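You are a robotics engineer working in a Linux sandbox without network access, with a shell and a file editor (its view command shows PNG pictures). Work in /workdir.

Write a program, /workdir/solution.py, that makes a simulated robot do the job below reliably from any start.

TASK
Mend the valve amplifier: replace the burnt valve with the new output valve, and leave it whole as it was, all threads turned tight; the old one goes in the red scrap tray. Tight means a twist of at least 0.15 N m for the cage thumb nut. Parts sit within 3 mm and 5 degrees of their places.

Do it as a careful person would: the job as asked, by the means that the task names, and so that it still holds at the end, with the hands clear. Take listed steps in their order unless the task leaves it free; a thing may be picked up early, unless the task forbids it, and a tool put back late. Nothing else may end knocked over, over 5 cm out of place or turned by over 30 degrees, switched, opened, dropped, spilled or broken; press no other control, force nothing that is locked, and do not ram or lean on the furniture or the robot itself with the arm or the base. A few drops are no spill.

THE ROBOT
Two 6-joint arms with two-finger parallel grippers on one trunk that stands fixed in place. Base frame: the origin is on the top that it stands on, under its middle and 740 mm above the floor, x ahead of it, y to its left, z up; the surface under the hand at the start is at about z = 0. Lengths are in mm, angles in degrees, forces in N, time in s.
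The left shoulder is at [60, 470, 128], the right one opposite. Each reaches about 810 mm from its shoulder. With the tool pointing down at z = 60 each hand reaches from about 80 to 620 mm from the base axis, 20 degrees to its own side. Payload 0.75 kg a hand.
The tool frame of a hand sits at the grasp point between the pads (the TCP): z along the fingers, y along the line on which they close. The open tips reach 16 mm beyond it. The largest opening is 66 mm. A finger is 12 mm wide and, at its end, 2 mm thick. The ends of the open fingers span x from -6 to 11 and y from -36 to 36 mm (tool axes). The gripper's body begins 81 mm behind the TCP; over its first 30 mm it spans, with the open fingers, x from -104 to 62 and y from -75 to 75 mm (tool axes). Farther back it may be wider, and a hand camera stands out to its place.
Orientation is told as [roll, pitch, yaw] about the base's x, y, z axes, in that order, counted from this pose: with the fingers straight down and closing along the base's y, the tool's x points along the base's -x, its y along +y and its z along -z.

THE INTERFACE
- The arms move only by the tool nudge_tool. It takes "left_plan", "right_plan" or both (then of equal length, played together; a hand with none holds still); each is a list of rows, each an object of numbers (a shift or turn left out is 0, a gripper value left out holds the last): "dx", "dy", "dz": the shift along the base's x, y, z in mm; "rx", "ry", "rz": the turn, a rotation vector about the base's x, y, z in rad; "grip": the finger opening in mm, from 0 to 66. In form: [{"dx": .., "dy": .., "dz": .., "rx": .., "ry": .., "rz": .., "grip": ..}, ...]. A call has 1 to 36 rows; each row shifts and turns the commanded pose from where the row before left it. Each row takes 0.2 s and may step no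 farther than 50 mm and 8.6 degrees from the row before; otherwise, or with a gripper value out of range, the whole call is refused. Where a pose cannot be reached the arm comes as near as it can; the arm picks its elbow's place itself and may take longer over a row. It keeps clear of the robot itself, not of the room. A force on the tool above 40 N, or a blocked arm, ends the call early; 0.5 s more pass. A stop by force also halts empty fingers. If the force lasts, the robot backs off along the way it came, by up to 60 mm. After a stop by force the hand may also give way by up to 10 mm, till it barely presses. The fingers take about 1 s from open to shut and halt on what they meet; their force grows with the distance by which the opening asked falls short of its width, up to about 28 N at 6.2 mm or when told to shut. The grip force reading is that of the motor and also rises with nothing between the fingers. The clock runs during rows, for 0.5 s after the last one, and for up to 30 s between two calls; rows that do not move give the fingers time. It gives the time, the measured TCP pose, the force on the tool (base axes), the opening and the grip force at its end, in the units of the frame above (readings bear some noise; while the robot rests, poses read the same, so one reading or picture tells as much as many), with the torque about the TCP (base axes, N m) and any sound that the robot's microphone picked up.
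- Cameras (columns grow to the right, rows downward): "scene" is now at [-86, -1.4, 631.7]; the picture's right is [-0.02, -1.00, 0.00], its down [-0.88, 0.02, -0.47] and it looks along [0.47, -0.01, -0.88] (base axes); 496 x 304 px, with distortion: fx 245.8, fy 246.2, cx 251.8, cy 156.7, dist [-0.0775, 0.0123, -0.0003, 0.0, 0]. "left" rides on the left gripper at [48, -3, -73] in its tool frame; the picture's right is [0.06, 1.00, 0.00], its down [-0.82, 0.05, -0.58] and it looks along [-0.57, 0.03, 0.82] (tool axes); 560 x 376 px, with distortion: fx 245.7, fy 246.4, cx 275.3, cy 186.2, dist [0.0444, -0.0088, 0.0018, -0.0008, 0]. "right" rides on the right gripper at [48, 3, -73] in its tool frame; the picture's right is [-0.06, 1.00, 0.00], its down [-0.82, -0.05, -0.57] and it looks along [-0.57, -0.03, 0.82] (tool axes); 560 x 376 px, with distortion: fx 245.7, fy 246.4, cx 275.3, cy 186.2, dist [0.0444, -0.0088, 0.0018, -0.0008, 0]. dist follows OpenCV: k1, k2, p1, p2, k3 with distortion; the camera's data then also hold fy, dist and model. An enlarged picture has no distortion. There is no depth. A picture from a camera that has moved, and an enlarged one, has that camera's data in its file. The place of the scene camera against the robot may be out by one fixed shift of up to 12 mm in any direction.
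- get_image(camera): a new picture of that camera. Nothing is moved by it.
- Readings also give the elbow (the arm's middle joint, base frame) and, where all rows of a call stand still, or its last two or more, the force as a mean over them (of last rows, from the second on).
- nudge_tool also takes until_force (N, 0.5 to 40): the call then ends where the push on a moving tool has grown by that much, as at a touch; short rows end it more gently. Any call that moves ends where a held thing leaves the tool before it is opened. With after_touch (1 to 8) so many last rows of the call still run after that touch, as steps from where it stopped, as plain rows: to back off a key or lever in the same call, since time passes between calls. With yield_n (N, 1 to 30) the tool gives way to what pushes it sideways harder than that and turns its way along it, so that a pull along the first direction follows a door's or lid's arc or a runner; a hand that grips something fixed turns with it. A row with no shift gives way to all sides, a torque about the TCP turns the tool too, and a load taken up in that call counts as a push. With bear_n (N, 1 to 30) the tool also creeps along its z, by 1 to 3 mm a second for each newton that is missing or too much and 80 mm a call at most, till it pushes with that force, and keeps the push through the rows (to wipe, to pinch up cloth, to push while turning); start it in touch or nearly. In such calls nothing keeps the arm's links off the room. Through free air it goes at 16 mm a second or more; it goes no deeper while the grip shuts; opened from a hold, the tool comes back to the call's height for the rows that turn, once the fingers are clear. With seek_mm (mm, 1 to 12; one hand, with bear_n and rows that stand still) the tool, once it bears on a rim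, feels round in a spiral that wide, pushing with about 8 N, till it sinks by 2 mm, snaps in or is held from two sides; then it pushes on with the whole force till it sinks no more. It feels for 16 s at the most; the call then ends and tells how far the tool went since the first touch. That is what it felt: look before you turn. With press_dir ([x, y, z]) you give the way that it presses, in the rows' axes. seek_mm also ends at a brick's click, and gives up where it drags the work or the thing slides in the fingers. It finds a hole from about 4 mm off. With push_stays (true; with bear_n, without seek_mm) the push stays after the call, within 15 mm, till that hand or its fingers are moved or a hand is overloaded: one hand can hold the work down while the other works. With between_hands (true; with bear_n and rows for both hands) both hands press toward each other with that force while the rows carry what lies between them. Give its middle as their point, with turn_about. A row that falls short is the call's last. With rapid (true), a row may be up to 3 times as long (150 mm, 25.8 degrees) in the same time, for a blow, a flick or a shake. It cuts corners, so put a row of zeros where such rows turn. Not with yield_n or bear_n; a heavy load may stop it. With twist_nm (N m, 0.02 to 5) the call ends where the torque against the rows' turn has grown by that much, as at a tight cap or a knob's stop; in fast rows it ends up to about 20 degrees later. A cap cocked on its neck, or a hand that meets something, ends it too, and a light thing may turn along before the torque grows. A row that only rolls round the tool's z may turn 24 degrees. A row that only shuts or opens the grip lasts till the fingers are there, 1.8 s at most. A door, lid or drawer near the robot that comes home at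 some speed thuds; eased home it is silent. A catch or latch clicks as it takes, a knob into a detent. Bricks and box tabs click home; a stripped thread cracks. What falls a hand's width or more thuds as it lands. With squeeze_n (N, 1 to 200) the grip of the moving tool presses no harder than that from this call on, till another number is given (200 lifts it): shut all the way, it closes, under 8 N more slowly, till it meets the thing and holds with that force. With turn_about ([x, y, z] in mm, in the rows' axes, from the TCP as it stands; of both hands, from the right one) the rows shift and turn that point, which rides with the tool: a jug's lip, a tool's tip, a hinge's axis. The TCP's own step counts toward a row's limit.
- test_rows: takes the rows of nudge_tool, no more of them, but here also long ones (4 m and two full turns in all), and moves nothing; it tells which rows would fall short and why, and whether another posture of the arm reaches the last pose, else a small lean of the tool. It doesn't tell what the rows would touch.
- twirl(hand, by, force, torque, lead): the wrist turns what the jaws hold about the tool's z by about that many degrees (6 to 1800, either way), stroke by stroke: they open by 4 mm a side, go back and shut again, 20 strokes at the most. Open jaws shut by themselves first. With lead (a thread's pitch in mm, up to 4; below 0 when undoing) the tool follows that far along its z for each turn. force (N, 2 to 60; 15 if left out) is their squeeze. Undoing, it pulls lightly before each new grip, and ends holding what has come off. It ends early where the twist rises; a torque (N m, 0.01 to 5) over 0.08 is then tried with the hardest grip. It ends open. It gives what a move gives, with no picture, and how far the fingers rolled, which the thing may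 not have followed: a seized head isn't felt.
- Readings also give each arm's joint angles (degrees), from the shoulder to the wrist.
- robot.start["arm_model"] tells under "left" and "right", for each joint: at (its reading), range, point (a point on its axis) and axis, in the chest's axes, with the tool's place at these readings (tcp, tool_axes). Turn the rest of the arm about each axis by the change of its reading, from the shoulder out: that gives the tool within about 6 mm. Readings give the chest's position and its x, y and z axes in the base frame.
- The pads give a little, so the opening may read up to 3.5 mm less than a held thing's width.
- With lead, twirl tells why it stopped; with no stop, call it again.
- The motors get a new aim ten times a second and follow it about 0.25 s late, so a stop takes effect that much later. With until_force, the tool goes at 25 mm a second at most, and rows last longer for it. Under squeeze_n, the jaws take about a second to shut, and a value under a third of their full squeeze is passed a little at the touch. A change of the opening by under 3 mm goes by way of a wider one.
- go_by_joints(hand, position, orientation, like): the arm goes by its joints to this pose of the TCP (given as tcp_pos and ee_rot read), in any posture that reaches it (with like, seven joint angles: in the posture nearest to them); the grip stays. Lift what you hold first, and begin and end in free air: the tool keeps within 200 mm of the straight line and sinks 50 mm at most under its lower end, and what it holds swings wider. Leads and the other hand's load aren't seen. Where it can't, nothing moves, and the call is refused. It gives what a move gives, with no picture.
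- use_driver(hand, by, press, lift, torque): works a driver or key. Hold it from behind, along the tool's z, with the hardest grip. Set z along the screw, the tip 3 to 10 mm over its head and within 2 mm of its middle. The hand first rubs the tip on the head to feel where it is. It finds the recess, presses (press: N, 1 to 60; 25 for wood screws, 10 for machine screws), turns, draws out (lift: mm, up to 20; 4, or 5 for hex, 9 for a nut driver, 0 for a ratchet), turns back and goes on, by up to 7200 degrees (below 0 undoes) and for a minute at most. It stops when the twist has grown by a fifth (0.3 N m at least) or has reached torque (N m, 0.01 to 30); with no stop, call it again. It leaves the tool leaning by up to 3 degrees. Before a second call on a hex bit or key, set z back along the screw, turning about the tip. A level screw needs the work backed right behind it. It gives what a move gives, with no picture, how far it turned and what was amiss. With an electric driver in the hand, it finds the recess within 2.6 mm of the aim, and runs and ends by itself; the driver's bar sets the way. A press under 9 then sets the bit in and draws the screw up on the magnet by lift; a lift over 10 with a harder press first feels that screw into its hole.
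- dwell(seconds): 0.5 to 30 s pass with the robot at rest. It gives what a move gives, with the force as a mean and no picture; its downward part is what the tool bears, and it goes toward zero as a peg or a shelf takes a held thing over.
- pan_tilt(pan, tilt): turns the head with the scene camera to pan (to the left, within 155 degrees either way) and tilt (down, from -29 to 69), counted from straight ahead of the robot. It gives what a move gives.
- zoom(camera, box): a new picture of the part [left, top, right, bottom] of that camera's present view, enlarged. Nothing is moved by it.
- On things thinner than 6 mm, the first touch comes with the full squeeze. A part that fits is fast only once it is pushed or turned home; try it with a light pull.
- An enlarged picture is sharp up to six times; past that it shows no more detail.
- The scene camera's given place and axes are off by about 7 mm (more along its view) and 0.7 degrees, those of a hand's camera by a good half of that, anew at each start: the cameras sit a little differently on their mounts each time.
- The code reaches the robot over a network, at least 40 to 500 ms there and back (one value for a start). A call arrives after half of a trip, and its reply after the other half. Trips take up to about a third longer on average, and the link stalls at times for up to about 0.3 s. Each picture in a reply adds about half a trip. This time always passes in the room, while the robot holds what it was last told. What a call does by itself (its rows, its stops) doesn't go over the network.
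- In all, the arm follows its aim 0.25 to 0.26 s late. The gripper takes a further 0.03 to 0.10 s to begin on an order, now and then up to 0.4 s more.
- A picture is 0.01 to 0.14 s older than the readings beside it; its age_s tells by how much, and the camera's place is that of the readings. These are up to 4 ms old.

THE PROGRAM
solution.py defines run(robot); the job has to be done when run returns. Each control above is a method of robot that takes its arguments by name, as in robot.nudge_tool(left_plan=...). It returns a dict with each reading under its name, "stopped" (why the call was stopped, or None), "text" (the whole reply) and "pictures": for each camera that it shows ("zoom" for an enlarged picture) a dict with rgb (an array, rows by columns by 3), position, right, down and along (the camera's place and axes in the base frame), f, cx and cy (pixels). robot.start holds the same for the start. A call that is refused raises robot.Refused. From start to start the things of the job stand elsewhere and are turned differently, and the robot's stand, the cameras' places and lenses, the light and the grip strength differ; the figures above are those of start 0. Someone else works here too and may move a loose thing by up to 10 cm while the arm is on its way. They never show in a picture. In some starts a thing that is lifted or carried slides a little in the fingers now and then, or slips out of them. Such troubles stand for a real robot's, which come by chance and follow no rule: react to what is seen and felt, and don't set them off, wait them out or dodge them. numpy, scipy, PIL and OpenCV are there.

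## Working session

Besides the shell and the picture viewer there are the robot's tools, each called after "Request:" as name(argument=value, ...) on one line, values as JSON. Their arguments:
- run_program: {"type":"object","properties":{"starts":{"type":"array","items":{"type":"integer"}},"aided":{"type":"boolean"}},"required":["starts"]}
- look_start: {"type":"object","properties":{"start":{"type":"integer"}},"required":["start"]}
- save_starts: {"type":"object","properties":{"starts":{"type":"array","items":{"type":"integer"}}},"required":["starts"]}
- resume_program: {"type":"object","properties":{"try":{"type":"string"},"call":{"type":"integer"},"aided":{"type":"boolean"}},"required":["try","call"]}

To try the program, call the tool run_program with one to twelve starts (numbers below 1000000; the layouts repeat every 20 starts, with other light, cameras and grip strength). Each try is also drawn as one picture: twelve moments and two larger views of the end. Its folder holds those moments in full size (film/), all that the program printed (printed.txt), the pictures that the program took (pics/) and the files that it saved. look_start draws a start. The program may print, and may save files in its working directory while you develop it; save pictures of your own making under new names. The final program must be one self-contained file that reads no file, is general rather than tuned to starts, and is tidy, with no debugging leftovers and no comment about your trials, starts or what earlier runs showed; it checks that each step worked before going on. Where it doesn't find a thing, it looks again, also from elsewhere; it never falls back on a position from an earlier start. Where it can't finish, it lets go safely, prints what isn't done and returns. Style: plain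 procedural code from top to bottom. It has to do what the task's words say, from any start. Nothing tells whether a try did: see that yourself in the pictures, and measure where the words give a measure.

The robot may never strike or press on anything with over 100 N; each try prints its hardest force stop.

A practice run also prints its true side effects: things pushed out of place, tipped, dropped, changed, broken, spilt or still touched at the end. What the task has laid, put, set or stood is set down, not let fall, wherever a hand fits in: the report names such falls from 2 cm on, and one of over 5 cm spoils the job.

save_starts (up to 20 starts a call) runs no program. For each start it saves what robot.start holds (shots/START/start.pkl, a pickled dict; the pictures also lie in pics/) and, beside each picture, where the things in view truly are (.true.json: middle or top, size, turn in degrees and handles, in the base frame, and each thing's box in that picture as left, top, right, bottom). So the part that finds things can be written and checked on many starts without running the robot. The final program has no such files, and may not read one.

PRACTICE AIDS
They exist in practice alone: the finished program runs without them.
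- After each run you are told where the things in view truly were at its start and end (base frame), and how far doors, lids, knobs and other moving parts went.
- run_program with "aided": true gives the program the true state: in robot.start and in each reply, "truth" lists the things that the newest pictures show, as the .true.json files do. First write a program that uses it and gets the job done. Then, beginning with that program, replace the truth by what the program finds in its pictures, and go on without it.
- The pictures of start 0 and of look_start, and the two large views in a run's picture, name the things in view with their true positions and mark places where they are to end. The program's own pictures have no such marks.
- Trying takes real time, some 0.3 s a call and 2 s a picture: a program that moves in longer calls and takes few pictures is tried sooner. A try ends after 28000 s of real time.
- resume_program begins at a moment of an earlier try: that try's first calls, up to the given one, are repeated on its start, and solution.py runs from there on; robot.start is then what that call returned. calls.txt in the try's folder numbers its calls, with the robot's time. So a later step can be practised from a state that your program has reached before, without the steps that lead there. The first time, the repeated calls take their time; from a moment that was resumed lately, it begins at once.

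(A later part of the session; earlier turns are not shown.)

```bash
cd /workdir; cat dev/p4_see.py; cat dev/dbg.py
```

```text
# ---------------------------------------------------------------- finding things

CELL = 4.
TABLE = lattice(np.arange(-440, 300, CELL), span(700, CELL), 0).reshape(185, -1, 3)
AMP_HULLS = [corners(box) for box in AMP_BOXES + (KNOBS,)]
AMP_HULLS += [KINDS['valve']['hull'] + (0, y, 57) for y in (-VALVE_Y, VALVE_Y)]


def scene_view():
    """A picture of the scene camera, placed in the amplifier's frame."""
    return placed(make_view(call('get_image', camera='scene')['pictures']['scene']), S['scene_fix'])


def enlarged(view, point, radius, hand=None):
    """A new picture of the part of the view that lies within the radius of the point."""
    size = np.array(view['hidden'].shape[::-1])
    half = size / size[1] * min(view['f'][1] * radius / np.linalg.norm(point - view['T'][:3, 3]), size[1] / 2)
    middle = np.clip(project(view, point), half, size - half)
    reply = call('zoom', camera=hand or 'scene', box=np.r_[middle - half, middle + half].tolist())
    return dict(make_view(reply['pictures']['zoom']), T=view['T'])


def spot_amp():
    """Sets the amplifier's frame from the scene camera. Tells whether the amplifier is there."""
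    view, T0 = scene_view(), inv(S['amp']) @ frame((250, 0, 0))
    doubt = spread(10, (1, 1, 4))
    steps = lattice(span(196, 7), span(280, 7), 0, 0, 0, span(24, 6) * DEG)
    for _, x in best_steps(view, amp_shape, T0, steps, T0[:3, 3], (20, 20, 1, 1, 1, .3), 4):
        T = fit([view], amp_shape, shifted(T0, x), doubt, reaches=(3, 2, 2))['T']
        close = enlarged(view, put(T, (50, 0, 70)), 125)
        found = fit([close], amp_shape, T, doubt)
        dbg_fit('amp', [close], amp_shape, found)
        if found['score'] > 0.5:
            level = frame(found['T'][:3, 3] * [1, 1, 0], turn(UP * yaw_of(found['T']) * DEG))
            dbg('amp moved by', level[:3, 3], yaw_of(level))
            S['amp'], S['scene_fix'] = S['amp'] @ level, inv(found['T']) @ S['scene_fix']
            S['at'] = {name: T if mounted(name) else inv(level) @ T for name, T in S['at'].items()}
            for hand in SIDE:
                S[hand]['cov'][6:12, 6:12] += spread(1.5, 0.15)
            return True
    return False


def find_amp():
    for pan, tilt in ((0, 62), (0, 56), (18, 62), (-18, 62)):
        call('pan_tilt', pan=pan, tilt=tilt)
        if spot_amp():
            return
    raise Missed('the amplifier is not to be seen')


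def tints(view):
    """Maps of the picture's colours. The table's own colour is the commonest one round the amplifier."""
    rgb = cv2.GaussianBlur(view['rgb'].astype(np.float32), (0, 0), 0.7) + 8
    r, g, b = np.moveaxis(rgb, 2, 0)
    hue = np.dstack([np.log(r / g), np.log(b / g), np.log(g)])
    uv = project(view, lattice(np.arange(-180, 120, 12), span(420, 12), 0))
    seen = in_sight(view, uv)
    off = hue - np.median(sample(hue, uv[seen] if seen.any() else uv), 0)
    table = (np.hypot(off[..., 0], off[..., 1]) < 0.13) & (off[..., 2] > -0.9) & (off[..., 2] < 0.6)
    red, glare = (r > 2 * g) & (r > 2 * b) & (g < 1.3 * b), (r > 245) & (g > 215) & (g > b + 30)
    return dict(table=table, tray=red, nut=(g > 1.55 * b) & (r > g) & (r < 1.65 * g) | glare, valve=~(table | red),
                dark=~red & (off[..., 2] < -0.6), cage=~red * np.clip(-2 * off.dot([1 / 3, 1 / 3, 1]) - 0.2, 0, 1))


def disc(cells):
    return cv2.getStructuringElement(cv2.MORPH_ELLIPSE, (cells, cells))


def from_shoulders(P, hands=SIDE):
    """How far the points are from the nearest of the arms' upright axes."""
    base = put(S['amp'], P)
    return np.min([np.linalg.norm((base - S[hand]['model']['point'][0])[..., :2], axis=-1) for hand in hands], 0)


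def from_above(view, image, z):
    """The image as a map of the level z, and where that map is known."""
    uv = project(view, TABLE + z * UP)
    known = in_sight(view, uv)
    return sample(image.astype(np.float32), uv) * known, known


def robot_hulls():
    """Points round the robot's trunk, its shoulders and its upper arms."""
    hulls = [put(inv(S['amp']), hoops((62, 0), (30, 150)))]
    for hand, s in SIDE.items():
        shoulder, elbow = true_chain(hand, S[hand]['q'])[1][0, 1:3]
        hulls += [put(inv(S['amp']), P + (60, 470 * s, 0)) for P in
                  (hoops((115, 0), (70, 110)), corners((-250, 0, -55, 55, 0, 40)))]
        hulls.append(np.vstack([joint + corners((-45, 45) * 3) for joint in (shoulder, elbow)]))
    return hulls


def without_known(view, but=(), more=AMP_HULLS):
    view = dict(view)
    for P in [put(T, kind(name)['hull']) for name, T in S['at'].items() if name not in S['lost'].union(but)] + more:
        hide(view, P, 3)
    return view


def map_table(view):
    """Notes how far each place on the table is from things that have no model here, and from the table's edge.
    Whatever stands farther back than the amplifier, like its leaflet, is taken to be tall."""
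    free = from_above(view, tints(view)['table'] | without_known(view)['hidden'], 0)[0] > 0.5
    free = cv2.morphologyEx(free.astype(np.uint8), cv2.MORPH_CLOSE, np.ones((3, 3)))
    behind_amp = from_above(view, without_known(view, S['at'])['hidden'], 0)[0] > 0.5
    low = (free * ~behind_amp | (TABLE[..., 0] < 150)).astype(np.uint8)
    S['clutter'] = [cv2.distanceTransform(np.pad(free, 1), cv2.DIST_L2, 3)[1:-1, 1:-1] * CELL,
                    cv2.distanceTransform(low, cv2.DIST_L2, 3) * CELL]
    dbg_map(np.hstack(S['clutter']))


def clutter_distance(P):
    """How far the points are from the low things on the table, and from the tall ones, which lean back."""
    if S['clutter'] is None:
        return np.full(P.shape[:-1], 1e3)
    found = []
    for distance, slope, top in zip(S['clutter'], (0, 0.25), (25, 280)):
        cell = np.round((P[..., :2] - P[..., 2:] * [slope, 0] - TABLE[0, 0, :2]) / CELL).astype(int)
        cell = np.clip(cell, 0, np.array(TABLE.shape[:2]) - 1)
        found.append(np.maximum(distance[cell[..., 0], cell[..., 1]], P[..., 2] - top))
    return np.minimum(*found)


def related(name):
    """The thing, with what it may lie in or on, or hold."""
    under = ['tray'] * (name == 'burnt valve' or name in S['lost']) + ['cage'] * name.endswith('nut')
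    return [name] + under + ['burnt valve'] * (name == 'tray')


def in_tray(point):
    return 'tray' in S['at'] and (np.abs(put(inv(S['at']['tray']), point)) < [45, 70, 40]).all()


def spot_under(name, point):
    """The place under the point on which a thing would rest: a stud, the deck, the tray's floor or the table."""
    if -36 < point[0] < 132 and abs(point[1]) < 150 and point[2] > DECK:
        on_stud = name.endswith('nut') and np.hypot(point[0], abs(point[1]) - STUD_Y) < 9
        return np.r_[point[:2], DECK + 8 * on_stud]
    return np.r_[point[:2], 4 * (name != 'tray' and in_tray(point * [1, 1, 0]))]


def likely_spots(view, name):
    """Places on the table and on the amplifier's deck where the colours suggest the thing, the likeliest first."""
    size, cue = np.ptp(kind(name)['hull'], axis=0).mean() / CELL, name.split()[-1]
    colours, base, spots, robot = tints(view), put(S['amp'], TABLE), [], robot_hulls()
    round_about = cv2.GaussianBlur(from_above(view, colours['table'], 0)[0], (0, 0), 1.3 * size)
    possible = (from_shoulders(TABLE) > 130) & (np.hypot(base[..., 0], base[..., 1]) > 55) & (base[..., 0] > -85)
    possible &= round_about > 0.1
    on_deck = (TABLE[..., 0] > -36) & (TABLE[..., 0] < 132) & (np.abs(TABLE[..., 1]) < 150)
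    was, roam = (S['at'][name][:2, 3], 300 if name in S['lost'] else 150) if name in S['at'] else ((-80, 0), 500)
    near = np.exp(-((TABLE[..., :2] - was) ** 2).sum(2) / roam ** 2)
    for level, allowed in ((0, possible & ~on_deck & (TABLE[..., 0] < 230)), (DECK, on_deck)):
        image = colours['dark' if level and cue == 'valve' else cue]
        seen = from_above(without_known(view, related(name), AMP_HULLS[bool(level):] + robot * (cue == 'cage')), image,
                          level + 0.7 * middle_of(name)[2])[0]
        if cue == 'valve':
            seen = seen * (cv2.dilate(cv2.morphologyEx(seen, cv2.MORPH_OPEN, disc(12)), disc(5)) < 0.5)
        if cue == 'tray':
            seen = cv2.morphologyEx(seen, cv2.MORPH_CLOSE, disc(15))
        merit = cv2.GaussianBlur(seen, (0, 0), size / 3) - 1.5 * cv2.GaussianBlur(seen, (0, 0), size)
        merit = merit * (merit > 0.06) * allowed
        for _ in range(10):
            best = np.unravel_index(merit.argmax(), merit.shape)
            if merit[best] > 0:
                spots.append((merit[best] * near[best], spot_under(name, TABLE[best] + (level + 1) * UP)))
            merit[np.linalg.norm(TABLE - TABLE[best], axis=2) < max(45, 3 * size)] = 0
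    return [spot for _, spot in sorted(spots, key=lambda s: -s[0])]


def lying(name, spot, R):
    """Pose of a thing that is turned by R and rests on a level surface, with its middle over the spot."""
    return frame(spot - (R @ middle_of(name)) * [1, 1, 0] - (kind(name)['hull'] @ R[2]).min() * UP, R)


def resting(name, spot, tilt=0., azimuth=0.):
    return lying(name, spot, turn(UP * azimuth * DEG) @ turn((0, tilt * DEG, 0)))


def tilt_of(T):
    return np.degrees(np.arccos(np.clip(T[2, 2], -1, 1)))


def lean_of(T):
    return 180 - tilt_of(T)


def doubt_for(name, T, mm, degrees):
    """A spread of poses, in which a round thing keeps its turn about its own axis."""
    keep = np.eye(6)
    keep[3:, 3:] -= is_round(name) * np.outer(T[:3, 2], T[:3, 2])
    return keep @ spread(np.array(mm), degrees) @ keep


def looks_like(view, name, T):
    """Whether the colours at this pose are those of the thing."""
    middle = np.broadcast_to(middle_of(name), kind(name)['hull'].shape)
    uv = project(view, put(T, np.vstack([middle + k * (kind(name)['hull'] - middle) for k in (.3, .6, .8)])))
    uv = uv[in_sight(view, uv)]
    return len(uv) > 5 and sample(tints(view)[name.split()[-1]].astype(np.float32), uv).mean() > 0.3


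def tumbled_poses(view, spot):
    """The poses near the spot, at any tilt, in which the cage's lid, rim and ears best match what is dark."""
    def small(image):
        return cv2.GaussianBlur(cv2.resize(image, None, fx=1 / 3, fy=1 / 3, interpolation=cv2.INTER_AREA), (0, 0), 1)

    def match(place, R):
        T = lying('cage', place, R)
        uv, middle = project(view, put(T, CAGE_SOLIDS)), put(T, middle_of('cage'))
        corner, size = uv.min((0, 1)) - 20, np.ptp(uv, axis=(0, 1))[::-1].astype(int) + 40
        model = np.zeros(np.minimum(size, view['hidden'].shape), np.float32)
        for part, shade in zip((uv - corner).round().astype(np.int32), [0.6] + [1] * 8):
            cv2.fillConvexPoly(model, cv2.convexHull(part), shade)
        model = small(model) - cv2.GaussianBlur(small(model), (0, 0), 3.5)
        _, merit, _, at = cv2.minMaxLoc(cv2.matchTemplate(dark, model / (np.linalg.norm(model) + 1), cv2.TM_CCORR))
        pixels = project(view, middle + np.eye(3)[:2]) - project(view, middle)
        shift = np.linalg.lstsq(pixels.T, 3 * (np.array(at) - 30) - corner, rcond=None)[0]
        return merit * (np.linalg.norm(shift) < 130), place + np.r_[shift, 0], R

    hidden = without_known(view, ['cage'], AMP_HULLS[1:] + robot_hulls())['hidden']
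    dark = np.pad(small(np.where(hidden, 0.3, tints(view)['cage']).astype(np.float32)), 30)
    turns = Rot.from_euler('ZXY', lattice(range(-90, 90, 12), span(36, 12), range(-180, 180, 15)), degrees=True)
    found = [match(spot, R) for R in turns.as_matrix()]
    for n, step in ((30, 6), (10, 3), (5, 2)):
        found = [max((match(place, turn(v * DEG) @ R) for v in lattice(*[span(step, step)] * 3)), key=lambda f: f[0])
                 for _, place, R in sorted(found, key=lambda f: -f[0])[:n]]
    return [lying('cage', place, R) for _, place, R in found]


def recognise(view, name, spot, reach, fine):
    """The best fit of the thing, in any way that it can rest, within that reach of the spot."""
    def best_of(poses, reaches):
        return max((fit([view], shape, T, doubt_for(name, T, (4, 4, 1), (.4, .4, 8)), put(T, middle_of(name)), reaches)
                    for T in poses), key=lambda f: f['score'])

    shape, maps, fits = kind(name)['shape'], edge_maps(view), []
    for tilt in kind(name)['tilts']:
        turns = not is_round(name) or tilt % 180 > 0
        steps = lattice(span(reach, fine), span(reach, fine), 0, 0, 0, span(10 * turns, 10) * DEG)
        found = []
        for azimuth in range(-90, 270 if tilt else 90, 30) if turns else (0,):
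            T = resting(name, spot, tilt, azimuth)
            found += [(merit, shifted(T, x, spot)) for merit, x in best_steps(view, shape, T, steps, spot, 6, 2, maps)]
        best = best_of([T for _, T in sorted(found, key=lambda f: -f[0])[:3]], (8, 5, 3, 2, 2))
        if name == 'cage' and best['score'] < 0.78:
            propped = [lying(name, spot, turn((angle * DEG, 0, 0))) for angle in span(44, 4)]
            found = [(merit, shifted(T, x)) for T in propped for merit, x in
                     best_steps(view, shape, T, steps[steps[:, 5] == 0], spot, 6, 1, maps)]
            poses = [T for _, T in sorted(found, key=lambda f: -f[0])[:3]] + tumbled_poses(view, spot)
            poses += [frame(-far * view['T'][:3, 2]) @ best['T'] for far in (0, 12)]
            best = max((best_fit(view, name, T, spread(8, 5), put(T, middle_of(name)), [np.zeros(6)]) for T in poses),
                       key=lambda f: f['score'] * min(f['count'], 180))
        elif 0.3 < best['score'] < 0.55:
            best = best_of([frame(shift) @ best['T'] for shift in lattice(span(1, 1), span(1, 1), 0)], (3, 2, 2))
        fits.append(best)
    return max(fits, key=lambda f: f['count'] * (f['score'] - 0.4))


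def search(view, name, hand=None):
    """Looks for the thing in the view: where it was, and wherever else it seems to be."""
    size = np.linalg.norm(np.ptp(kind(name)['hull'], axis=0))
    tries, least, enough, fewest = (2, 0.55, 0.72, 120) if name == 'cage' else (6, 0.43, 0.5, 40)
    spots = likely_spots(view, name)[:tries] + [SEATS.get(name, np.eye(4))[:3, 3]] * (name in S['lost'])
    if name in S['at']:
        spots.insert(name in S['lost'], spot_under(name, put(S['at'][name], middle_of(name))))
    best = dict(score=0, T=None)
    for spot in spots:
        close = enlarged(view, spot + middle_of(name) / 2, 0.45 * size + 45, hand)
        rays = (lattice(*map(range, close['hidden'].shape))[:, ::-1] - close['c']) / close['f']
        uv = project(view, put(view['T'], np.c_[rays, np.ones(len(rays))]))
        close['hidden'] = ~in_sight(view, uv, -99).reshape(close['hidden'].shape)
        close = without_known(close, related(name), AMP_HULLS[-2:] + robot_hulls() * (name == 'cage'))
        found = recognise(close, name, spot, 14 + size / 5, 1.5 + size / 120)
        dbg_fit(f'{name} at {spot}', [close], kind(name)['shape'], found)
        if found['score'] > max(best['score'], least) and found['count'] > fewest:
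            best = found if looks_like(close, name, found['T']) else best
        if best['score'] > enough:
            break
    if best['T'] is not None:
        S['at'][name] = best['T']
        S['lost'].discard(name)
    return best['T'] is not None


def best_fit(view, name, T, doubt, pivot, starts):
    """The best fit of the thing from these steps off T. The cage also fits fairly well when it is off by a slot."""
    def best_of(steps):
        return max((fit([view], kind(name)['shape'], T, doubt, pivot, (6, 4, 3, 2, 2), x) for x in steps),
                   key=lambda f: f['score'])

    found = best_of(starts)
    while name == 'cage':
        slot = np.r_[SLOT_PITCH * found['T'][:3, 1], 0, 0, 0]
        other = best_of([found['x'] + slot, found['x'] - slot])
        if other['score'] < found['score'] + 0.02:
            break
        found = other
    return found


def sight(hand, view, name, reach=0.):
    """Tells whether the thing is before the hand, and corrects its pose if it lies loose."""
    T, shape, view = S['at'][name], kind(name)['shape'], placed(view, tool(hand))
    middle, starts, trust = put(T, middle_of(name)), [np.zeros(6)], kind(name)['trust']
    if reach:
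        turns = span(0 if is_round(name) and tilt_of(T) < 20 else 4, 2) * DEG
        steps = lattice(span(reach, 1.5), span(reach, 1.5), span(4, 4) * trust, 0, 0, turns)
        starts += [x for _, x in best_steps(view, shape, T, steps, middle, (5, 5, 20, 1, 1, 1), 3)]
    doubt = doubt_for(name, T, (8, 8, 3 * trust + lean_of(tool(hand)) / 25), (1, 1, 6))
    found = best_fit(view, name, T, doubt, middle, starts)
    dbg_fit('sight ' + name, [view], shape, found)
    if found['score'] < 0.38 or found['count'] < 20:
        return False
    if not mounted(name):
        S['at'][name] = found['T']
    return True


def check_hold(hand, view, hanging=True):
    """Measures how the held thing sits between the fingers. A hanging nut that looks shifted has slid down them."""
    H = S[hand]
    name, T = H['held'], H['hold']
    shape, pad, trust = kind(name)['shape'], np.array(kind(name)['pad'], float), kind(name)['trust']
    doubt = doubt_for(name, T, (3, 0.5, 4 * trust), (1, 8 * trust, 1))
    found = best_fit(view, name, T, doubt, pad, [np.zeros(6)])
    if found['score'] < 0.7:
        steps = lattice(span(9, 1), 0, np.arange(-6, 17, 1.5) * trust, 0, span(24, 2) * DEG * trust, 0)
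        starts = [x for _, x in best_steps(view, shape, T, steps, pad, (3, 3, 4, 1, .1, 1), 4)]
        other = best_fit(view, name, T, doubt, pad, starts)
        found = other if other['score'] > found['score'] + 0.15 * (1 - trust) else found
    dbg_fit('hold ' + name, [view], shape, found)
    if found['score'] > 0.35 + 0.1 * trust:
        H['hold'], ray = found['T'], (pad - view['T'][:3, 3]) * [1, 0, 1]
        if hanging and name.endswith('nut') and found['x'][0] > 1.8:
            H['hold'] = frame(-ray * found['x'][0] / ray[0]) @ found['T']


def find_stripe(view, T):
    """The pose T of a valve, turned about its axis so that it has its white stripe where the view shows it; or None."""
    a, eye = np.arange(360) * DEG, put(inv(T), view['T'][:3, 3])
    normal = np.c_[-np.cos(a), -np.sin(a), 0 * a]
    uv = project(view, put(T, 16.2 * normal[:, None] + np.linspace(19, 29, 6)[:, None] * UP))
    facing = (normal @ eye - 16.2 > 0.25 * (np.hypot(eye[0], eye[1]) - 16.2)) & in_sight(view, uv).all(1)
    bright = np.median(sample(view['rgb'].astype(np.float32).mean(2), uv), 1) + 10
    inner, before, after = (np.mean([np.roll(bright, k) for k in ks], 0)
                            for ks in (range(-6, 7), range(10, 16), range(-15, -9)))
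    merit = np.where(facing, inner / np.maximum(before, after), 0)
    best = merit.argmax()
    dbg('stripe', best, merit[best], inner[best], facing.sum())
    if merit[best] < 1.6:
        return None
    weight = np.maximum(np.roll(bright, 11 - best)[:23] - (before[best] + after[best] + inner[best]) / 3, 0)
    return T @ frame(R=turn(UP * (best + weight @ np.arange(-11, 12) / weight.sum()) * DEG))

# ---- development helpers
import pickle, os
np.set_printoptions(precision=2,suppress=True,linewidth=220)
POSES={}; LOG=[]; OUT=[]; NCALL=[0]
def dbg(*a):
    OUT.append(f'[{NCALL[0]}] '+' '.join(f'{x:.2f}' if isinstance(x,(float,np.floating)) else str(x) for x in a))
    open('dbg.txt','a').write(OUT[-1]+'\n')
def overlay(view,T,shape,s=1):
    o=cv2.resize(np.ascontiguousarray(view['rgb'][:,:,::-1]),None,fx=s,fy=s,interpolation=cv2.INTER_CUBIC)
    hid=cv2.resize(view['hidden'].astype(np.uint8),None,fx=s,fy=s,interpolation=cv2.INTER_NEAREST)
    o[cv2.morphologyEx(hid,cv2.MORPH_GRADIENT,np.ones((2,2)))>0]=(255,0,255)
    if shape:
        E=shape(put(inv(T),view['T'][:3,3])); uv=project(view,put(T,E[:,:3]))
        for u in uv[in_sight(view,uv)]:
            x,y=((u+.5)*s).astype(int); o[max(y-1,0):y+1,max(x-1,0):x+1]=(0,255,0)
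    return o
def dbg_fit(tag,views,shape,f):
    dbg(tag,'score',f['score'],'n',f['count'],'x',f['x'][:3],f['x'][3:]/DEG)
    for i,v in enumerate(views): cv2.imwrite(f"f{NCALL[0]:04d}_{'_'.join(tag.split(' at ')[0].split())}{i}.jpg",overlay(v,f['T'],shape))
def extra(r):
    return ' / '.join(l for l in r['text'].split('\n') if not l.startswith(('left_','right_','chest','head pan','time:','taken')) and 'joints allow' not in l and 'stops so far' not in l and 'f, cx and cy' not in l)
_call=call
def call(name,**a):
    keep_state(); r=_call(name,**a); NCALL[0]+=1
    LOG.append((name,a,r))
    if r['pictures']: POSES[NCALL[0]]={h:tool(h) for h in SIDE}
    e=extra(r)
    if e or r['stopped']: dbg('   >>',name,e,'| STOPPED',r['stopped'])
    return r
def pose_str(T):
    R=T[:3,:3]@FINGERS_DOWN if T[2,2]<0 else T[:3,:3]
    y=yaw_of(T); tilt=Rot.from_matrix(R@turn(-UP*y*DEG)).as_rotvec()/DEG
    return f'{T[:3,3]} tilt {tilt[:2]} yaw {y:.1f}'
def show(h,tag=''):
    r=S['now']; dbg(tag,h,'t',r['time'],pose_str(tool(h)),'F',r[h+'_force'],'T',r[h+'_ft_torque'],'gap',gap(h),'gf',r[h+'_grip_force'],'q6',r[h+'_joint angles'][6])
def truth(name):
    for n,a,r in LOG[::-1]+[(0,0,S['robot'].start)]:
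        t=[x for x in r.get('truth',[]) if x['name']==name and 'centre' in x]
        if t: return t
STATES={}
def keep_state():
    import zlib
    d={k:(v if k!='now' else {a:b for a,b in v.items() if a not in('pictures','truth')}) for k,v in S.items() if k!='robot'}
    if d['clutter'] is not None: d['clutter']=np.clip(d['clutter'],0,255).astype(np.uint8)
    STATES[NCALL[0]]=zlib.compress(pickle.dumps(d),1)
def restore(robot,n,blob):
    import base64
    import zlib; blob=base64.b64decode(blob)
    S.clear(); S.update(pickle.loads(zlib.decompress(blob) if blob[0]==0x78 else blob)); fix_clutter(); S['robot']=robot; NCALL[0]=n
    S.setdefault('valves_out',0); S.setdefault('misses',[])
    for h in SIDE: S[h].setdefault('nut_height',0.); S[h].setdefault('adrift',False); S[h].setdefault('free_twists',[])
def dump():
    keep_state(); pickle.dump(STATES,open('states.pkl','wb'))
    pickle.dump(LOG,open('log.pkl','wb')); pickle.dump(POSES,open('poses.pkl','wb'))
def tr(name): 
    t=truth(name) or []
    c=truth('amplifier chassis') or [x for x in S['robot'].start.get('truth',[]) if x['name']=='amplifier chassis']
    c=np.array(c[0]['centre'])*[1,1,0]-[41,0,0] if c else 0
    return [((np.array(x['centre'])-c).tolist(),x['yaw'],x['tilt']) for x in t]
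def dbg_map(m): cv2.imwrite(f'map{NCALL[0]:04d}.jpg',np.clip(m[::-1,::-1]*3+60*(m[::-1,::-1]>0),0,255).astype(np.uint8))
RESUME=None
def devrun(robot,body):
    if RESUME: restore(robot,*RESUME)
    else: begin(robot)
    try: body()
    except Missed as e: dbg('MISSED',e); print('MISSED',e)
    finally: dump()

def fix_clutter():
    c=S['clutter']
    if c is None: return
    c=np.array(c)*1.
    if c.ndim==2:
        c=np.vstack([c,np.zeros((15,c.shape[1]))]); t=np.maximum(np.maximum(190-TABLE[...,0],np.abs(TABLE[...,1])-280),0); c=np.array([c,t])
    S['clutter']=c
```

```bash
cd /workdir; cat > /tmp/v1.py <<'E'
import cv2,glob,numpy as np
ims=[]
for s in (512,508,515,503):
    im=cv2.imread(f'/workdir/runs/060_start{s}/film.png')
    im=im[600:,:640]
    ims.append(im)
fs=[]
for s in (512,508,515,503):
    p=sorted(glob.glob(f'/workdir/runs/060_start{s}/pics/*scene*.png'))[-1]
    im=cv2.imread(p); fs.append(cv2.resize(im[60:290,120:420],None,fx=2.6,fy=2.6,interpolation=cv2.INTER_CUBIC))
cv2.imwrite('/tmp/m.png',np.vstack([np.hstack(fs[:2]),np.hstack(fs[2:])]))
E
python3 /tmp/v1.py; sed -n 128,210p runs/060_start512/dbg.txt | cut -c1-200; cat mk.py
```

```text
[135] TROUBLE laying the burnt valve in the tray the burnt valve slipped out of the fingers 
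[138] travel right 0 [[12.0, -384.0, 260.0]] ends [ 34.38 198.7 ] 14
[144] amp score 0.86 n 440 x [-0.14 -0.71 -0.18] [ 0.01  0.28 -0.11]
[144] amp moved by [ 0.32 -0.05 -0.  ] 0.04
[146] tray at [  91.82 -275.4     0.  ] score 0.73 n 160 x [-0.46  1.59 -0.18] [ 0.16 -0.18  0.03]
[147] new valve at [-148.57 -241.22    0.  ] score 0.65 n 239 x [-0.93  0.85 -0.12] [-0.16 -0.07 -0.  ]
[148] left nut at [-25.9  212.77   0.  ] score 0.62 n 86 x [0.09 0.16 0.06] [-0.02 -0.   -0.  ]
[149] right nut at [-200.67 -159.19    0.  ] score 0.66 n 131 x [ 0.09 -0.2  -0.05] [ 0.04 -0.05 -0.  ]
[150] cage at [ 57.6  342.03   0.  ] score 0.84 n 338 x [ 1.3  -0.1  -1.66] [-0.44  0.66 -0.53]
[151] burnt valve at [ 136. -192.    0.] score 0.38 n 166 x [ 0.88 -0.04  0.  ] [ 0.01 -0.01  0.13]
[152] burnt valve at [ 101.76 -201.03    0.  ] score 0.28 n 178 x [ 0.02  0.69 -0.02] [-0.07 -0.09 -3.23]
[153] burnt valve at [  68. -148.   56.] score 0.34 n 176 x [ 0.4  -0.44  0.05] [0.03 0.01 0.76]
[154] burnt valve at [  32. -280.    0.] score 0.30 n 166 x [-1.    0.18 -0.03] [-0.    0.01  0.28]
[155] burnt valve at [ 208. -584.    0.] score 0.25 n 156 x [0.37 0.3  0.01] [ 0.03 -0.09  2.6 ]
[156] burnt valve at [-204.  -52.    0.] score 0.38 n 200 x [0.96 0.01 0.02] [-0.04 -0.    0.06]
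[157] burnt valve at [-232.  -92.    0.] score 0.35 n 183 x [ 0.12 -0.01  0.  ] [0.07 0.   0.14]
[158] burnt valve at [ 0.  0. 57.] score 0.33 n 168 x [-0.04  0.03  0.03] [-0.    0.01  0.05]
[158] travel left 0 [[-60.0, 260.0, 200.0]] ends [153.08 103.78] 14
[161] bearing left score 0.66 n 223 x [ 0.29 -0.52  0.31] [ 0.08  0.   -0.09]
[162] burnt valve at [-120. -392.    0.] score 0.22 n 96 x [-0.71 -0.27  0.06] [ 0.04 -0.03 -1.41]
[163] burnt valve at [ 101.76 -201.03    0.  ] score 0.27 n 185 x [-0.03  1.05 -0.12] [-0.03  0.04  0.37]
[164] burnt valve at [ -32. -224.    0.] score 0.32 n 148 x [-0.07  0.04  0.09] [-0.05 -0.01 -0.24]
[165] burnt valve at [ 120. -360.    0.] score 0.29 n 152 x [ 0.56  0.71 -0.11] [0.03 0.   0.73]
[166] burnt valve at [-220. -376.    0.] score 0.19 n 49 x [-0.74 -0.85  0.18] [0.01 0.   0.  ]
[167] burnt valve at [204. 160.   0.] score 0.16 n 65 x [-0.31  0.18 -0.03] [-0.  0. -0.]
[168] burnt valve at [-220.  -84.    0.] score 0.25 n 149 x [ 0.27  1.05 -0.16] [ 0.04 -0.01 -0.  ]
[169] burnt valve at [ 0.  0. 57.] score 0.46 n 114 x [-0.08  0.   -0.04] [ 0.01 -0.03 -0.87]
[169] travel left 0 [[12.0, 297.0, 260.0]] ends [104.63 147.92] 14
[170] survey {'tray': '[  92.21 -275.99   -0.18] tilt [ 0.16 -0.18] yaw 0.0', 'new valve': '[-148.23 -241.59   -0.12] tilt [-0.16 -0.07] yaw -0.0', 'left nut': '[-25.7  213.04   0.06] tilt [-0.02 -0. 
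[172] tray at [  92.16 -276.04    0.  ] score 0.64 n 160 x [-0.65  2.18 -0.27] [ 0.14 -0.05  0.01]
[173] new valve at [-148.29 -241.47    0.  ] score 0.64 n 239 x [ 1.08 -1.16 -0.06] [-0.15 -0.08 -0.  ]
[174] left nut at [-25.7  213.05   0.  ] score 0.61 n 86 x [-0.1  -0.08  0.04] [-0.   -0.01 -0.  ]
[175] right nut at [-200.48 -159.28    0.  ] score 0.65 n 131 x [-0.12 -0.09 -0.07] [ 0.04 -0.04 -0.  ]
[176] cage at [ 57.61 342.22   0.  ] score 0.85 n 338 x [1.62 1.51 0.25] [ 0.21  0.03 -0.01]
[177] burnt valve at [-23.32  16.55  56.  ] score 0.34 n 168 x [-0.02 -0.01  0.02] [-0.    0.02  0.01]
[178] burnt valve at [  68. -148.   56.] score 0.34 n 176 x [ 0.37 -0.47  0.04] [0.02 0.01 0.58]
[179] burnt valve at [ 136. -192.    0.] score 0.42 n 176 x [ 0.06 -0.18  0.05] [0.01 0.01 0.54]
[180] burnt valve at [-204.  -52.    0.] score 0.38 n 200 x [0.96 0.01 0.03] [-0.04 -0.    0.06]
[181] burnt valve at [  32. -276.    0.] score 0.30 n 166 x [-0.73 -0.65 -0.02] [0.   0.02 0.61]
[182] burnt valve at [-340. -124.    0.] score 0.25 n 158 x [-1.37 -0.12 -0.01] [ 0.   -0.06  0.  ]
[183] burnt valve at [184. 488.   0.] score 0.27 n 166 x [-0.1  -0.97 -0.05] [ 0.03  0.04 -1.31]
[183] travel left 0 [[-60.0, 260.0, 200.0]] ends [146.94 103.55] 14
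[185] bearing left score 0.66 n 227 x [-0.   -0.09  0.12] [ 0.01 -0.01  0.02]
[186] burnt valve at [-23.32  16.55  56.  ] score 0.46 n 122 x [-0.01  0.02  0.01] [ 0.02 -0.   -0.  ]
[187] burnt valve at [ -32. -224.    0.] score 0.31 n 143 x [-0.14 -0.17  0.16] [-0.08 -0.02 -0.64]
[188] burnt valve at [-220.  -84.    0.] score 0.29 n 149 x [-0.53 -0.41  0.03] [-0.02  0.04 -0.8 ]
[189] burnt valve at [204. 160.   0.] score 0.18 n 67 x [ 0.2  -0.24  0.03] [ 0. -0.  0.]
[190] burnt valve at [188. 204.   0.] score 0.22 n 63 x [-0.45  0.14  0.03] [ 0.    0.01 -0.  ]
[191] burnt valve at [-316. -224.    0.] score 0.26 n 162 x [ 0.81  0.22 -0.09] [0.05 0.01 1.06]
[192] burnt valve at [172. 248.   0.] score 0.25 n 60 x [-0.11 -0.1  -0.02] [-0.01  0.   -0.  ]
[192] travel left 0 [[12.0, 297.0, 260.0]] ends [105.95 147.81] 14
[193] survey {'tray': '[  92.32 -276.04   -0.27] tilt [ 0.14 -0.05] yaw 0.0', 'new valve': '[-148.25 -241.53   -0.06] tilt [-0.15 -0.08] yaw -0.0', 'left nut': '[-25.69 213.08   0.04] tilt [-0.   -0.0
[195] tray at [  92.31 -276.09    0.  ] score 0.73 n 160 x [-0.9   2.22 -0.28] [ 0.15 -0.13  0.04]
[196] new valve at [-148.3  -241.42    0.  ] score 0.64 n 239 x [ 1.1  -1.21 -0.05] [-0.14 -0.07 -0.  ]
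[197] left nut at [-25.69 213.08   0.  ] score 0.61 n 86 x [-0.08 -0.05  0.02] [-0.01 -0.01 -0.  ]
[198] right nut at [-200.49 -159.25    0.  ] score 0.65 n 131 x [-0.12 -0.14 -0.06] [ 0.03 -0.03 -0.  ]
[199] cage at [ 57.56 342.06   0.  ] score 0.84 n 338 x [1.67 1.71 0.26] [ 0.19  0.03 -0.01]
[200] burnt valve at [-24.45  15.57  56.  ] score 0.40 n 180 x [-0.01  0.02 -0.  ] [ 0.01 -0.   -0.02]
[201] burnt valve at [  68. -148.   56.] score 0.34 n 176 x [ 0.38 -0.5   0.04] [0.02 0.01 0.69]
[202] burnt valve at [ 136. -192.    0.] score 0.38 n 166 x [ 0.01 -0.05  0.  ] [ 0.   -0.01  0.2 ]
[203] burnt valve at [-204.  -52.    0.] score 0.37 n 200 x [0.97 0.01 0.03] [-0.05 -0.    0.03]
[204] burnt valve at [  32. -280.    0.] score 0.29 n 166 x [-0.98 -0.11 -0.04] [-0.01  0.02  0.45]
[205] burnt valve at [-340. -124.    0.] score 0.26 n 158 x [-1.37 -0.16  0.  ] [-0.   -0.06  0.  ]
[206] burnt valve at [-340.   84.    0.] score 0.22 n 164 x [-1.19 -0.33 -0.01] [-0.01 -0.07 -0.  ]
[206] travel left 0 [[-60.0, 260.0, 200.0]] ends [147.46 103.52] 14
[208] bearing left score 0.66 n 225 x [ 0.02 -0.04  0.07] [ 0.01 -0.01  0.  ]
[209] burnt valve at [-24.45  15.57  56.  ] score 0.47 n 110 x [ 0.03 -0.44  0.08] [ 0.   -0.   -0.09]
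[210] burnt valve at [ -28. -228.    0.] score 0.32 n 144 x [-0.18  0.82 -0.11] [-0.01 -0.03 -0.77]
[211] burnt valve at [-220.  -84.    0.] score 0.26 n 149 x [ 0.51  1.17 -0.19] [ 0.02 -0.01 -0.  ]
[212] burnt valve at [-4. 96. 56.] score 0.34 n 101 x [-0.04  0.33  0.01] [ 0.01 -0.01  0.  ]
[213] burnt valve at [200. 164.   0.] score 0.19 n 63 x [-0.46  0.18 -0.02] [0.01 0.   0.  ]
[214] burnt valve at [184. 208.   0.] score 0.25 n 58 x [-0.   -0.16  0.01] [ 0. -0. -0.]
[215] burnt valve at [-340. -112.    0.] score 0.28 n 168 x [ 0.03  0.26 -0.  ] [-0.   -0.   -0.07]
[215] travel left 0 [[12.0, 297.0, 260.0]] ends [103.51 147.79] 14
[216] survey {'tray': '[  92.25 -276.06   -0.28] tilt [ 0.15 -0.13] yaw 0.0', 'new valve': '[-148.25 -241.52   -0.05] tilt [-0.14 -0.07] yaw -0.0', 'left nut': '[-25.66 213.13   0.02] tilt [-0.01 -0.0
[216] take burnt valve right [-22.76  20.98  79.29] tilt [15.   -0.15] yaw -90.6
[216] travel right 3 [[12.0, -314.0, 262.0], [-23.0, 4.0, 143.0]] ends [192.07  21.55] 14
[219] bearing right score 0.85 n 123 x [ 0.43  0.07 -0.03] [ 0.01  0.08 -0.07]
[219] sight burnt valve score 0.37 n 163 x [ 2.47  8.53 -0.93] [-0.04  0.02  0.63]
[219] TROUBLE laying the burnt valve in the tray the burnt valve is not where it was 
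[221] travel right 3 [[11.0, -314.0, 260.0], [11.0, -384.0, 260.0]] ends [ 21.61 192.07] 14
[227] amp score 0.85 n 440 x [-0.22 -0.72 -0.11] [-0.    0.29 -0.12]
[227] amp moved by [-0.   -0.01 -0.  ] -0.01
#!/usr/bin/env python3
"""mk.py script [try call]: builds a development solution.py"""
import sys,pickle,base64,os,glob
parts=[open(f).read() for f in sorted(glob.glob('dev/p[0-9]_*.py'))+['dev/dbg.py']]
parts.append(open(sys.argv[1]).read())
if len(sys.argv)>2:
    d='runs/'+sys.argv[2]; n=int(sys.argv[3])
    blob=pickle.load(open(d+'/states.pkl','rb'))[n]
    parts.append(f'RESUME=({n},{base64.b64encode(blob)!r})\n')
parts.append('def run(robot):\n    devrun(robot,body)\n')
open('solution.py','w').write('\n'.join(parts))
compile(open('solution.py').read(),'solution.py','exec')
```

View /tmp/m.png

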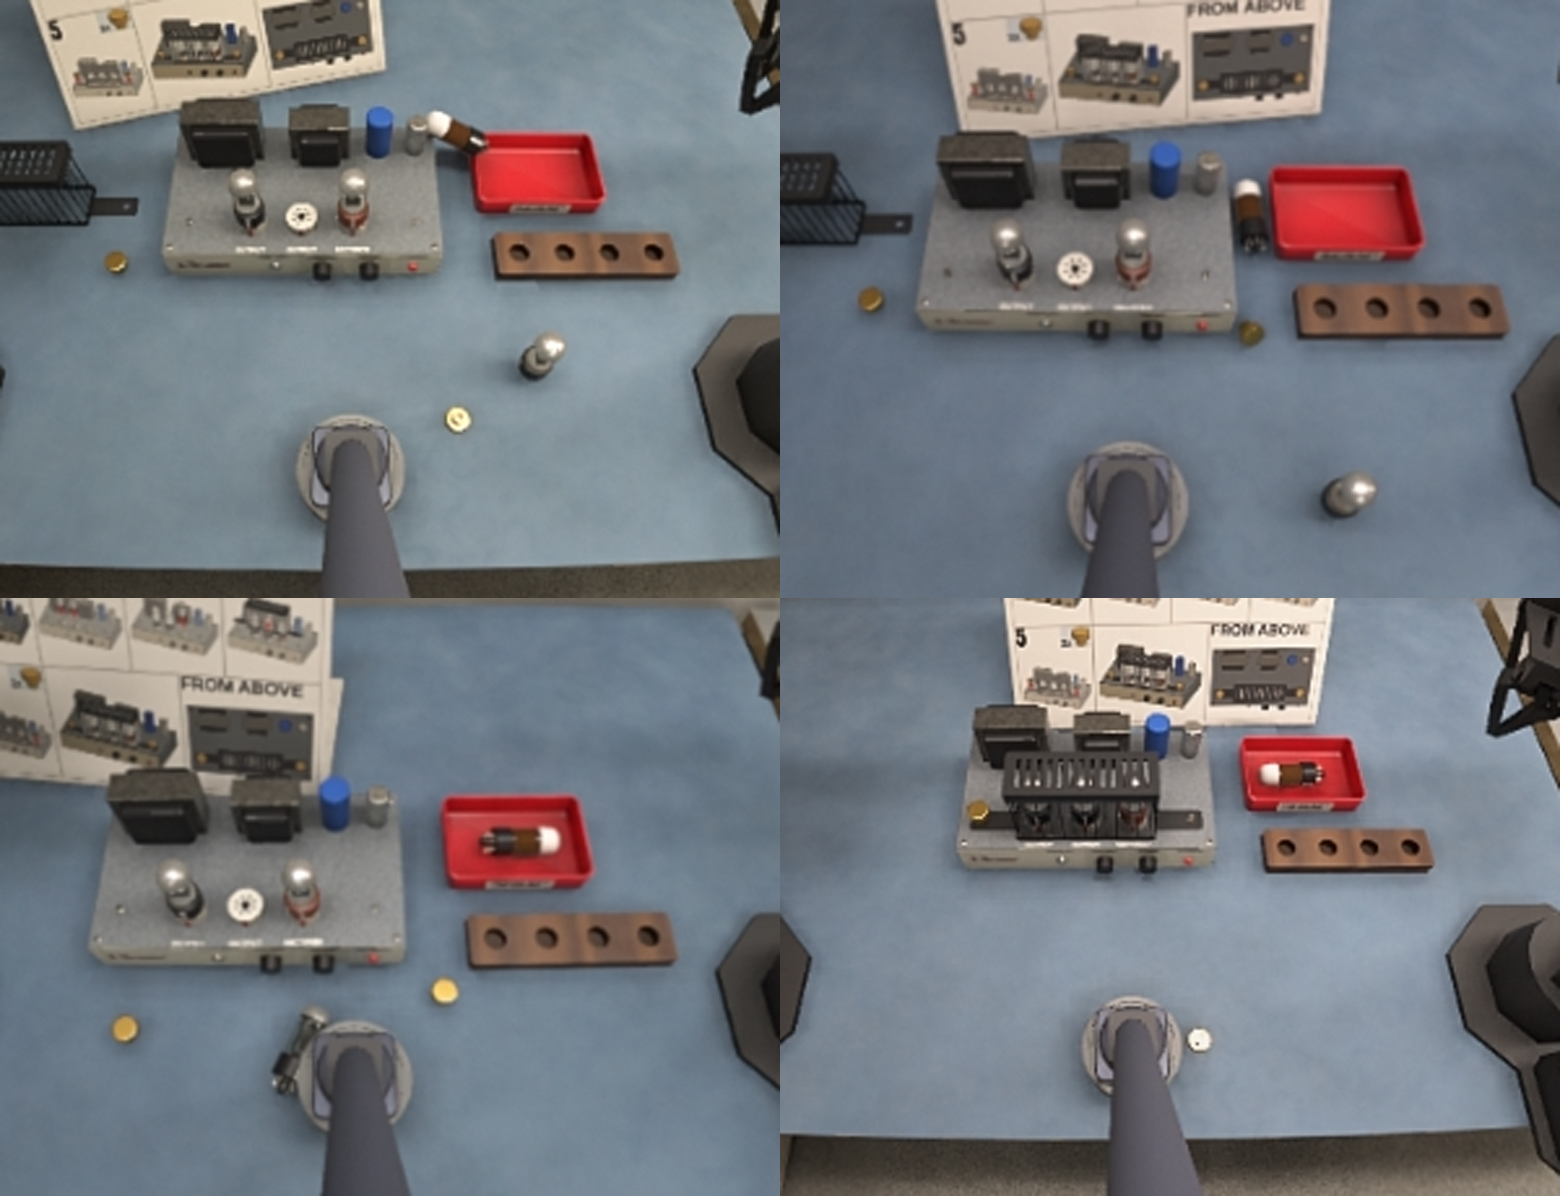

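```bash
cd /workdir; for r in 031 033 043 048 055 056 061; do echo "== $r: $(ls -d runs/${r}_* | wc -l)"; grep -h "slipped" runs/${r}_*/printed.txt | sort | uniq -c; done; sed -n 444,492p runs/060_start503/dbg.txt | cut -c1-160; nproc
```

```text
== 031: 12
== 033: 12
      1 putting the cage back: the cage slipped out of the fingers
      1 putting the thumb nuts on: the left nut slipped out of the fingers
      1 undoing the thumb nuts: the left nut slipped out of the fingers
== 043: 12
      1 fitting the new valve: the new valve slipped out of the fingers
      1 putting the cage back: the cage slipped out of the fingers
      1 putting the thumb nuts on: the right nut slipped out of the fingers
      1 undoing the thumb nuts: the left nut slipped out of the fingers
== 048: 12
      1 putting the cage back: the cage slipped out of the fingers
== 055: 12
      1 undoing the thumb nuts: the left nut slipped out of the fingers
      1 undoing the thumb nuts: the right nut slipped out of the fingers
== 056: 6
      1 taking the cage off: the cage slipped out of the fingers
      1 undoing the thumb nuts: the right nut slipped out of the fingers
== 061: 12
      1 putting the thumb nuts on: the right nut slipped out of the fingers
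[467] TROUBLE putting the thumb nuts on the right nut slipped out of the fingers 
[470] travel right 0 [[6.0, -383.0, 260.0]] ends [ 34.68 191.  ] 14
[475] amp score 0.80 n 644 x [-1.49 -1.14  0.64] [-0.07  0.01  0.02]
[475] amp moved by [ 0.05  0.06 -0.  ] 0.02
[477] tray at [  91.99 -275.48    0.  ] score 0.80 n 160 x [-0.62 -0.85 -0.32] [0.15 0.02 0.12]
[478] burnt valve at [  90.41 -265.35    4.  ] score 0.80 n 166 x [-1.03  1.07 -0.33] [0.06 0.04 1.02]
[479] right nut at [-256. -660.    0.] score 0.17 n 89 x [-0.07 -0.13  0.03] [-0.62 -1.05  2.49]
[480] right nut at [ -43.74 -149.22    0.  ] score 0.48 n 131 x [ 0.99 -0.03  0.03] [ 0.03 -0.02 -0.06]
[481] right nut at [   0. -122.   58.] score 0.35 n 123 x [ 0.16 -0.95 -0.01] [ 0.52  0.03 -1.07]
[481] travel left 0 [[-60.0, 260.0, 200.0]] ends [164.4  129.05] 14
[484] bearing left score 0.58 n 356 x [ 0.28 -0.81 -0.38] [0.14 0.16 0.01]
[485] right nut at [   0. -122.   58.] score 0.60 n 74 x [ 0.14 -0.21  0.04] [-0.   -0.03  0.97]
[486] right nut at [ -43.74 -149.22    0.  ] score 0.50 n 105 x [ 0.    0.01 -0.02] [-0.    0.01 -0.01]
[486] travel left 0 [[10.0, 297.0, 260.0]] ends [129.37 158.92] 14
[487] travel right 0 [[-60.0, -260.0, 200.0]] ends [191. 159.] 14
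[489] bearing right score 0.56 n 318 x [-0.76 -0.36  1.37] [-0.03  0.15  0.04]
[490] right nut at [   0. -122.   58.] score 0.27 n 68 x [-0.58  1.13  0.12] [0.05 0.27 0.56]
[491] right nut at [ -43.74 -149.22    0.  ] score 0.37 n 109 x [-0.99 -0.11 -0.01] [-0.   -0.04  0.2 ]
[491] travel right 0 [[6.0, -383.0, 260.0]] ends [158.02 191.  ] 14
[492] travel left 0 [[60.0, 260.0, 200.0]] ends [158.92  87.86] 14
[494] bearing left score 0.70 n 245 x [-0.27  0.31  0.11] [0.05 0.   0.07]
[495] right nut at [ 228. -164.    0.] score 0.47 n 116 x [-0.02  0.04  0.02] [ 0.03 -0.01  0.03]
[496] right nut at [ -43.74 -149.22    0.  ] score 0.00 n 0 x [0. 0. 0.] [0. 0. 0.]
[497] right nut at [ 228. -100.    0.] score 0.28 n 69 x [ 1.16 -0.09  0.04] [ 0.28 -1.61  3.34]
[498] right nut at [   0. -122.   58.] score 0.00 n 0 x [0. 0. 0.] [0. 0. 0.]
[498] travel left 0 [[10.0, 297.0, 260.0]] ends [ 87.86 158.92] 14
[499] travel right 0 [[60.0, -260.0, 200.0]] ends [191.    87.86] 14
[501] bearing right score 0.60 n 250 x [ 0.   -0.73 -0.21] [0.   0.06 0.02]
[502] right nut at [ 228. -156.    0.] score 0.32 n 100 x [ 0.08  0.01 -0.07] [-0.01  0.   -0.4 ]
[503] right nut at [ -43.74 -149.22    0.  ] score 0.23 n 65 x [-0.08  0.01  0.  ] [ 0.01 -0.   -0.  ]
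[504] right nut at [   0. -122.   58.] score 0.53 n 13 x [-0.34  0.33  0.02] [0.42 0.25 1.01]
[504] travel right 0 [[6.0, -383.0, 260.0]] ends [ 87.86 191.  ] 14
[505] travel left 0 [[-130.0, 220.0, 200.0]] ends [164.4  142.09] 14
[507] bearing left score 0.62 n 253 x [ 0.64 -0.02 -0.2 ] [ 0.07 -0.09  0.03]
[508] right nut at [ -28. -256.    0.] score 0.30 n 124 x [ 0.2   0.04 -0.12] [0.08 0.03 0.  ]
[509] right nut at [ -43.74 -149.22    0.  ] score 0.45 n 105 x [-0.03 -0.    0.04] [-0.06  0.01  0.11]
[510] right nut at [   0. -304.    0.] score 0.29 n 124 x [ 0.29 -0.51  0.04] [0.06 0.03 0.  ]
[511] right nut at [ -24. -148.   56.] score 0.52 n 131 x [ 0.3   0.36 -0.02] [ 0.   -0.   -0.59]
[512] right nut at [   4. -364.    0.] score 0.27 n 123 x [ 0.58 -0.47  0.12] [ 0.04  0.04 -0.  ]
[513] right nut at [   0. -122.   58.] score 0.54 n 131 x [-0.01  0.02  0.02] [ 0.   -0.01 -0.  ]
[513] travel left 0 [[10.0, 297.0, 260.0]] ends [142.44 158.92] 14
[514] travel right 0 [[-130.0, -220.0, 200.0]] ends [191.   141.78] 14
[516] bearing right score 0.63 n 224 x [ 0.11  0.35 -1.06] [-0.09 -0.13 -0.13]
[517] right nut at [   0. -122.   58.] score 0.28 n 17 x [ 0.89 -0.09  0.03] [ 0.    0.   -0.08]
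[518] right nut at [ -43.74 -149.22    0.  ] score 0.55 n 15 x [0.14 0.   0.  ] [-0.   -0.   -0.27]
[518] travel right 0 [[6.0, -383.0, 260.0]] ends [140.86 191.  ] 14
[519] TROUBLE putting the thumb nuts on the right nut is nowhere to be seen 
[524] amp score 0.80 n 645 x [-1.51 -1.2   0.64] [-0.09  0.02  0.02]
[524] amp moved by [ 0.05 -0.06 -0.  ] 0.00
2
```

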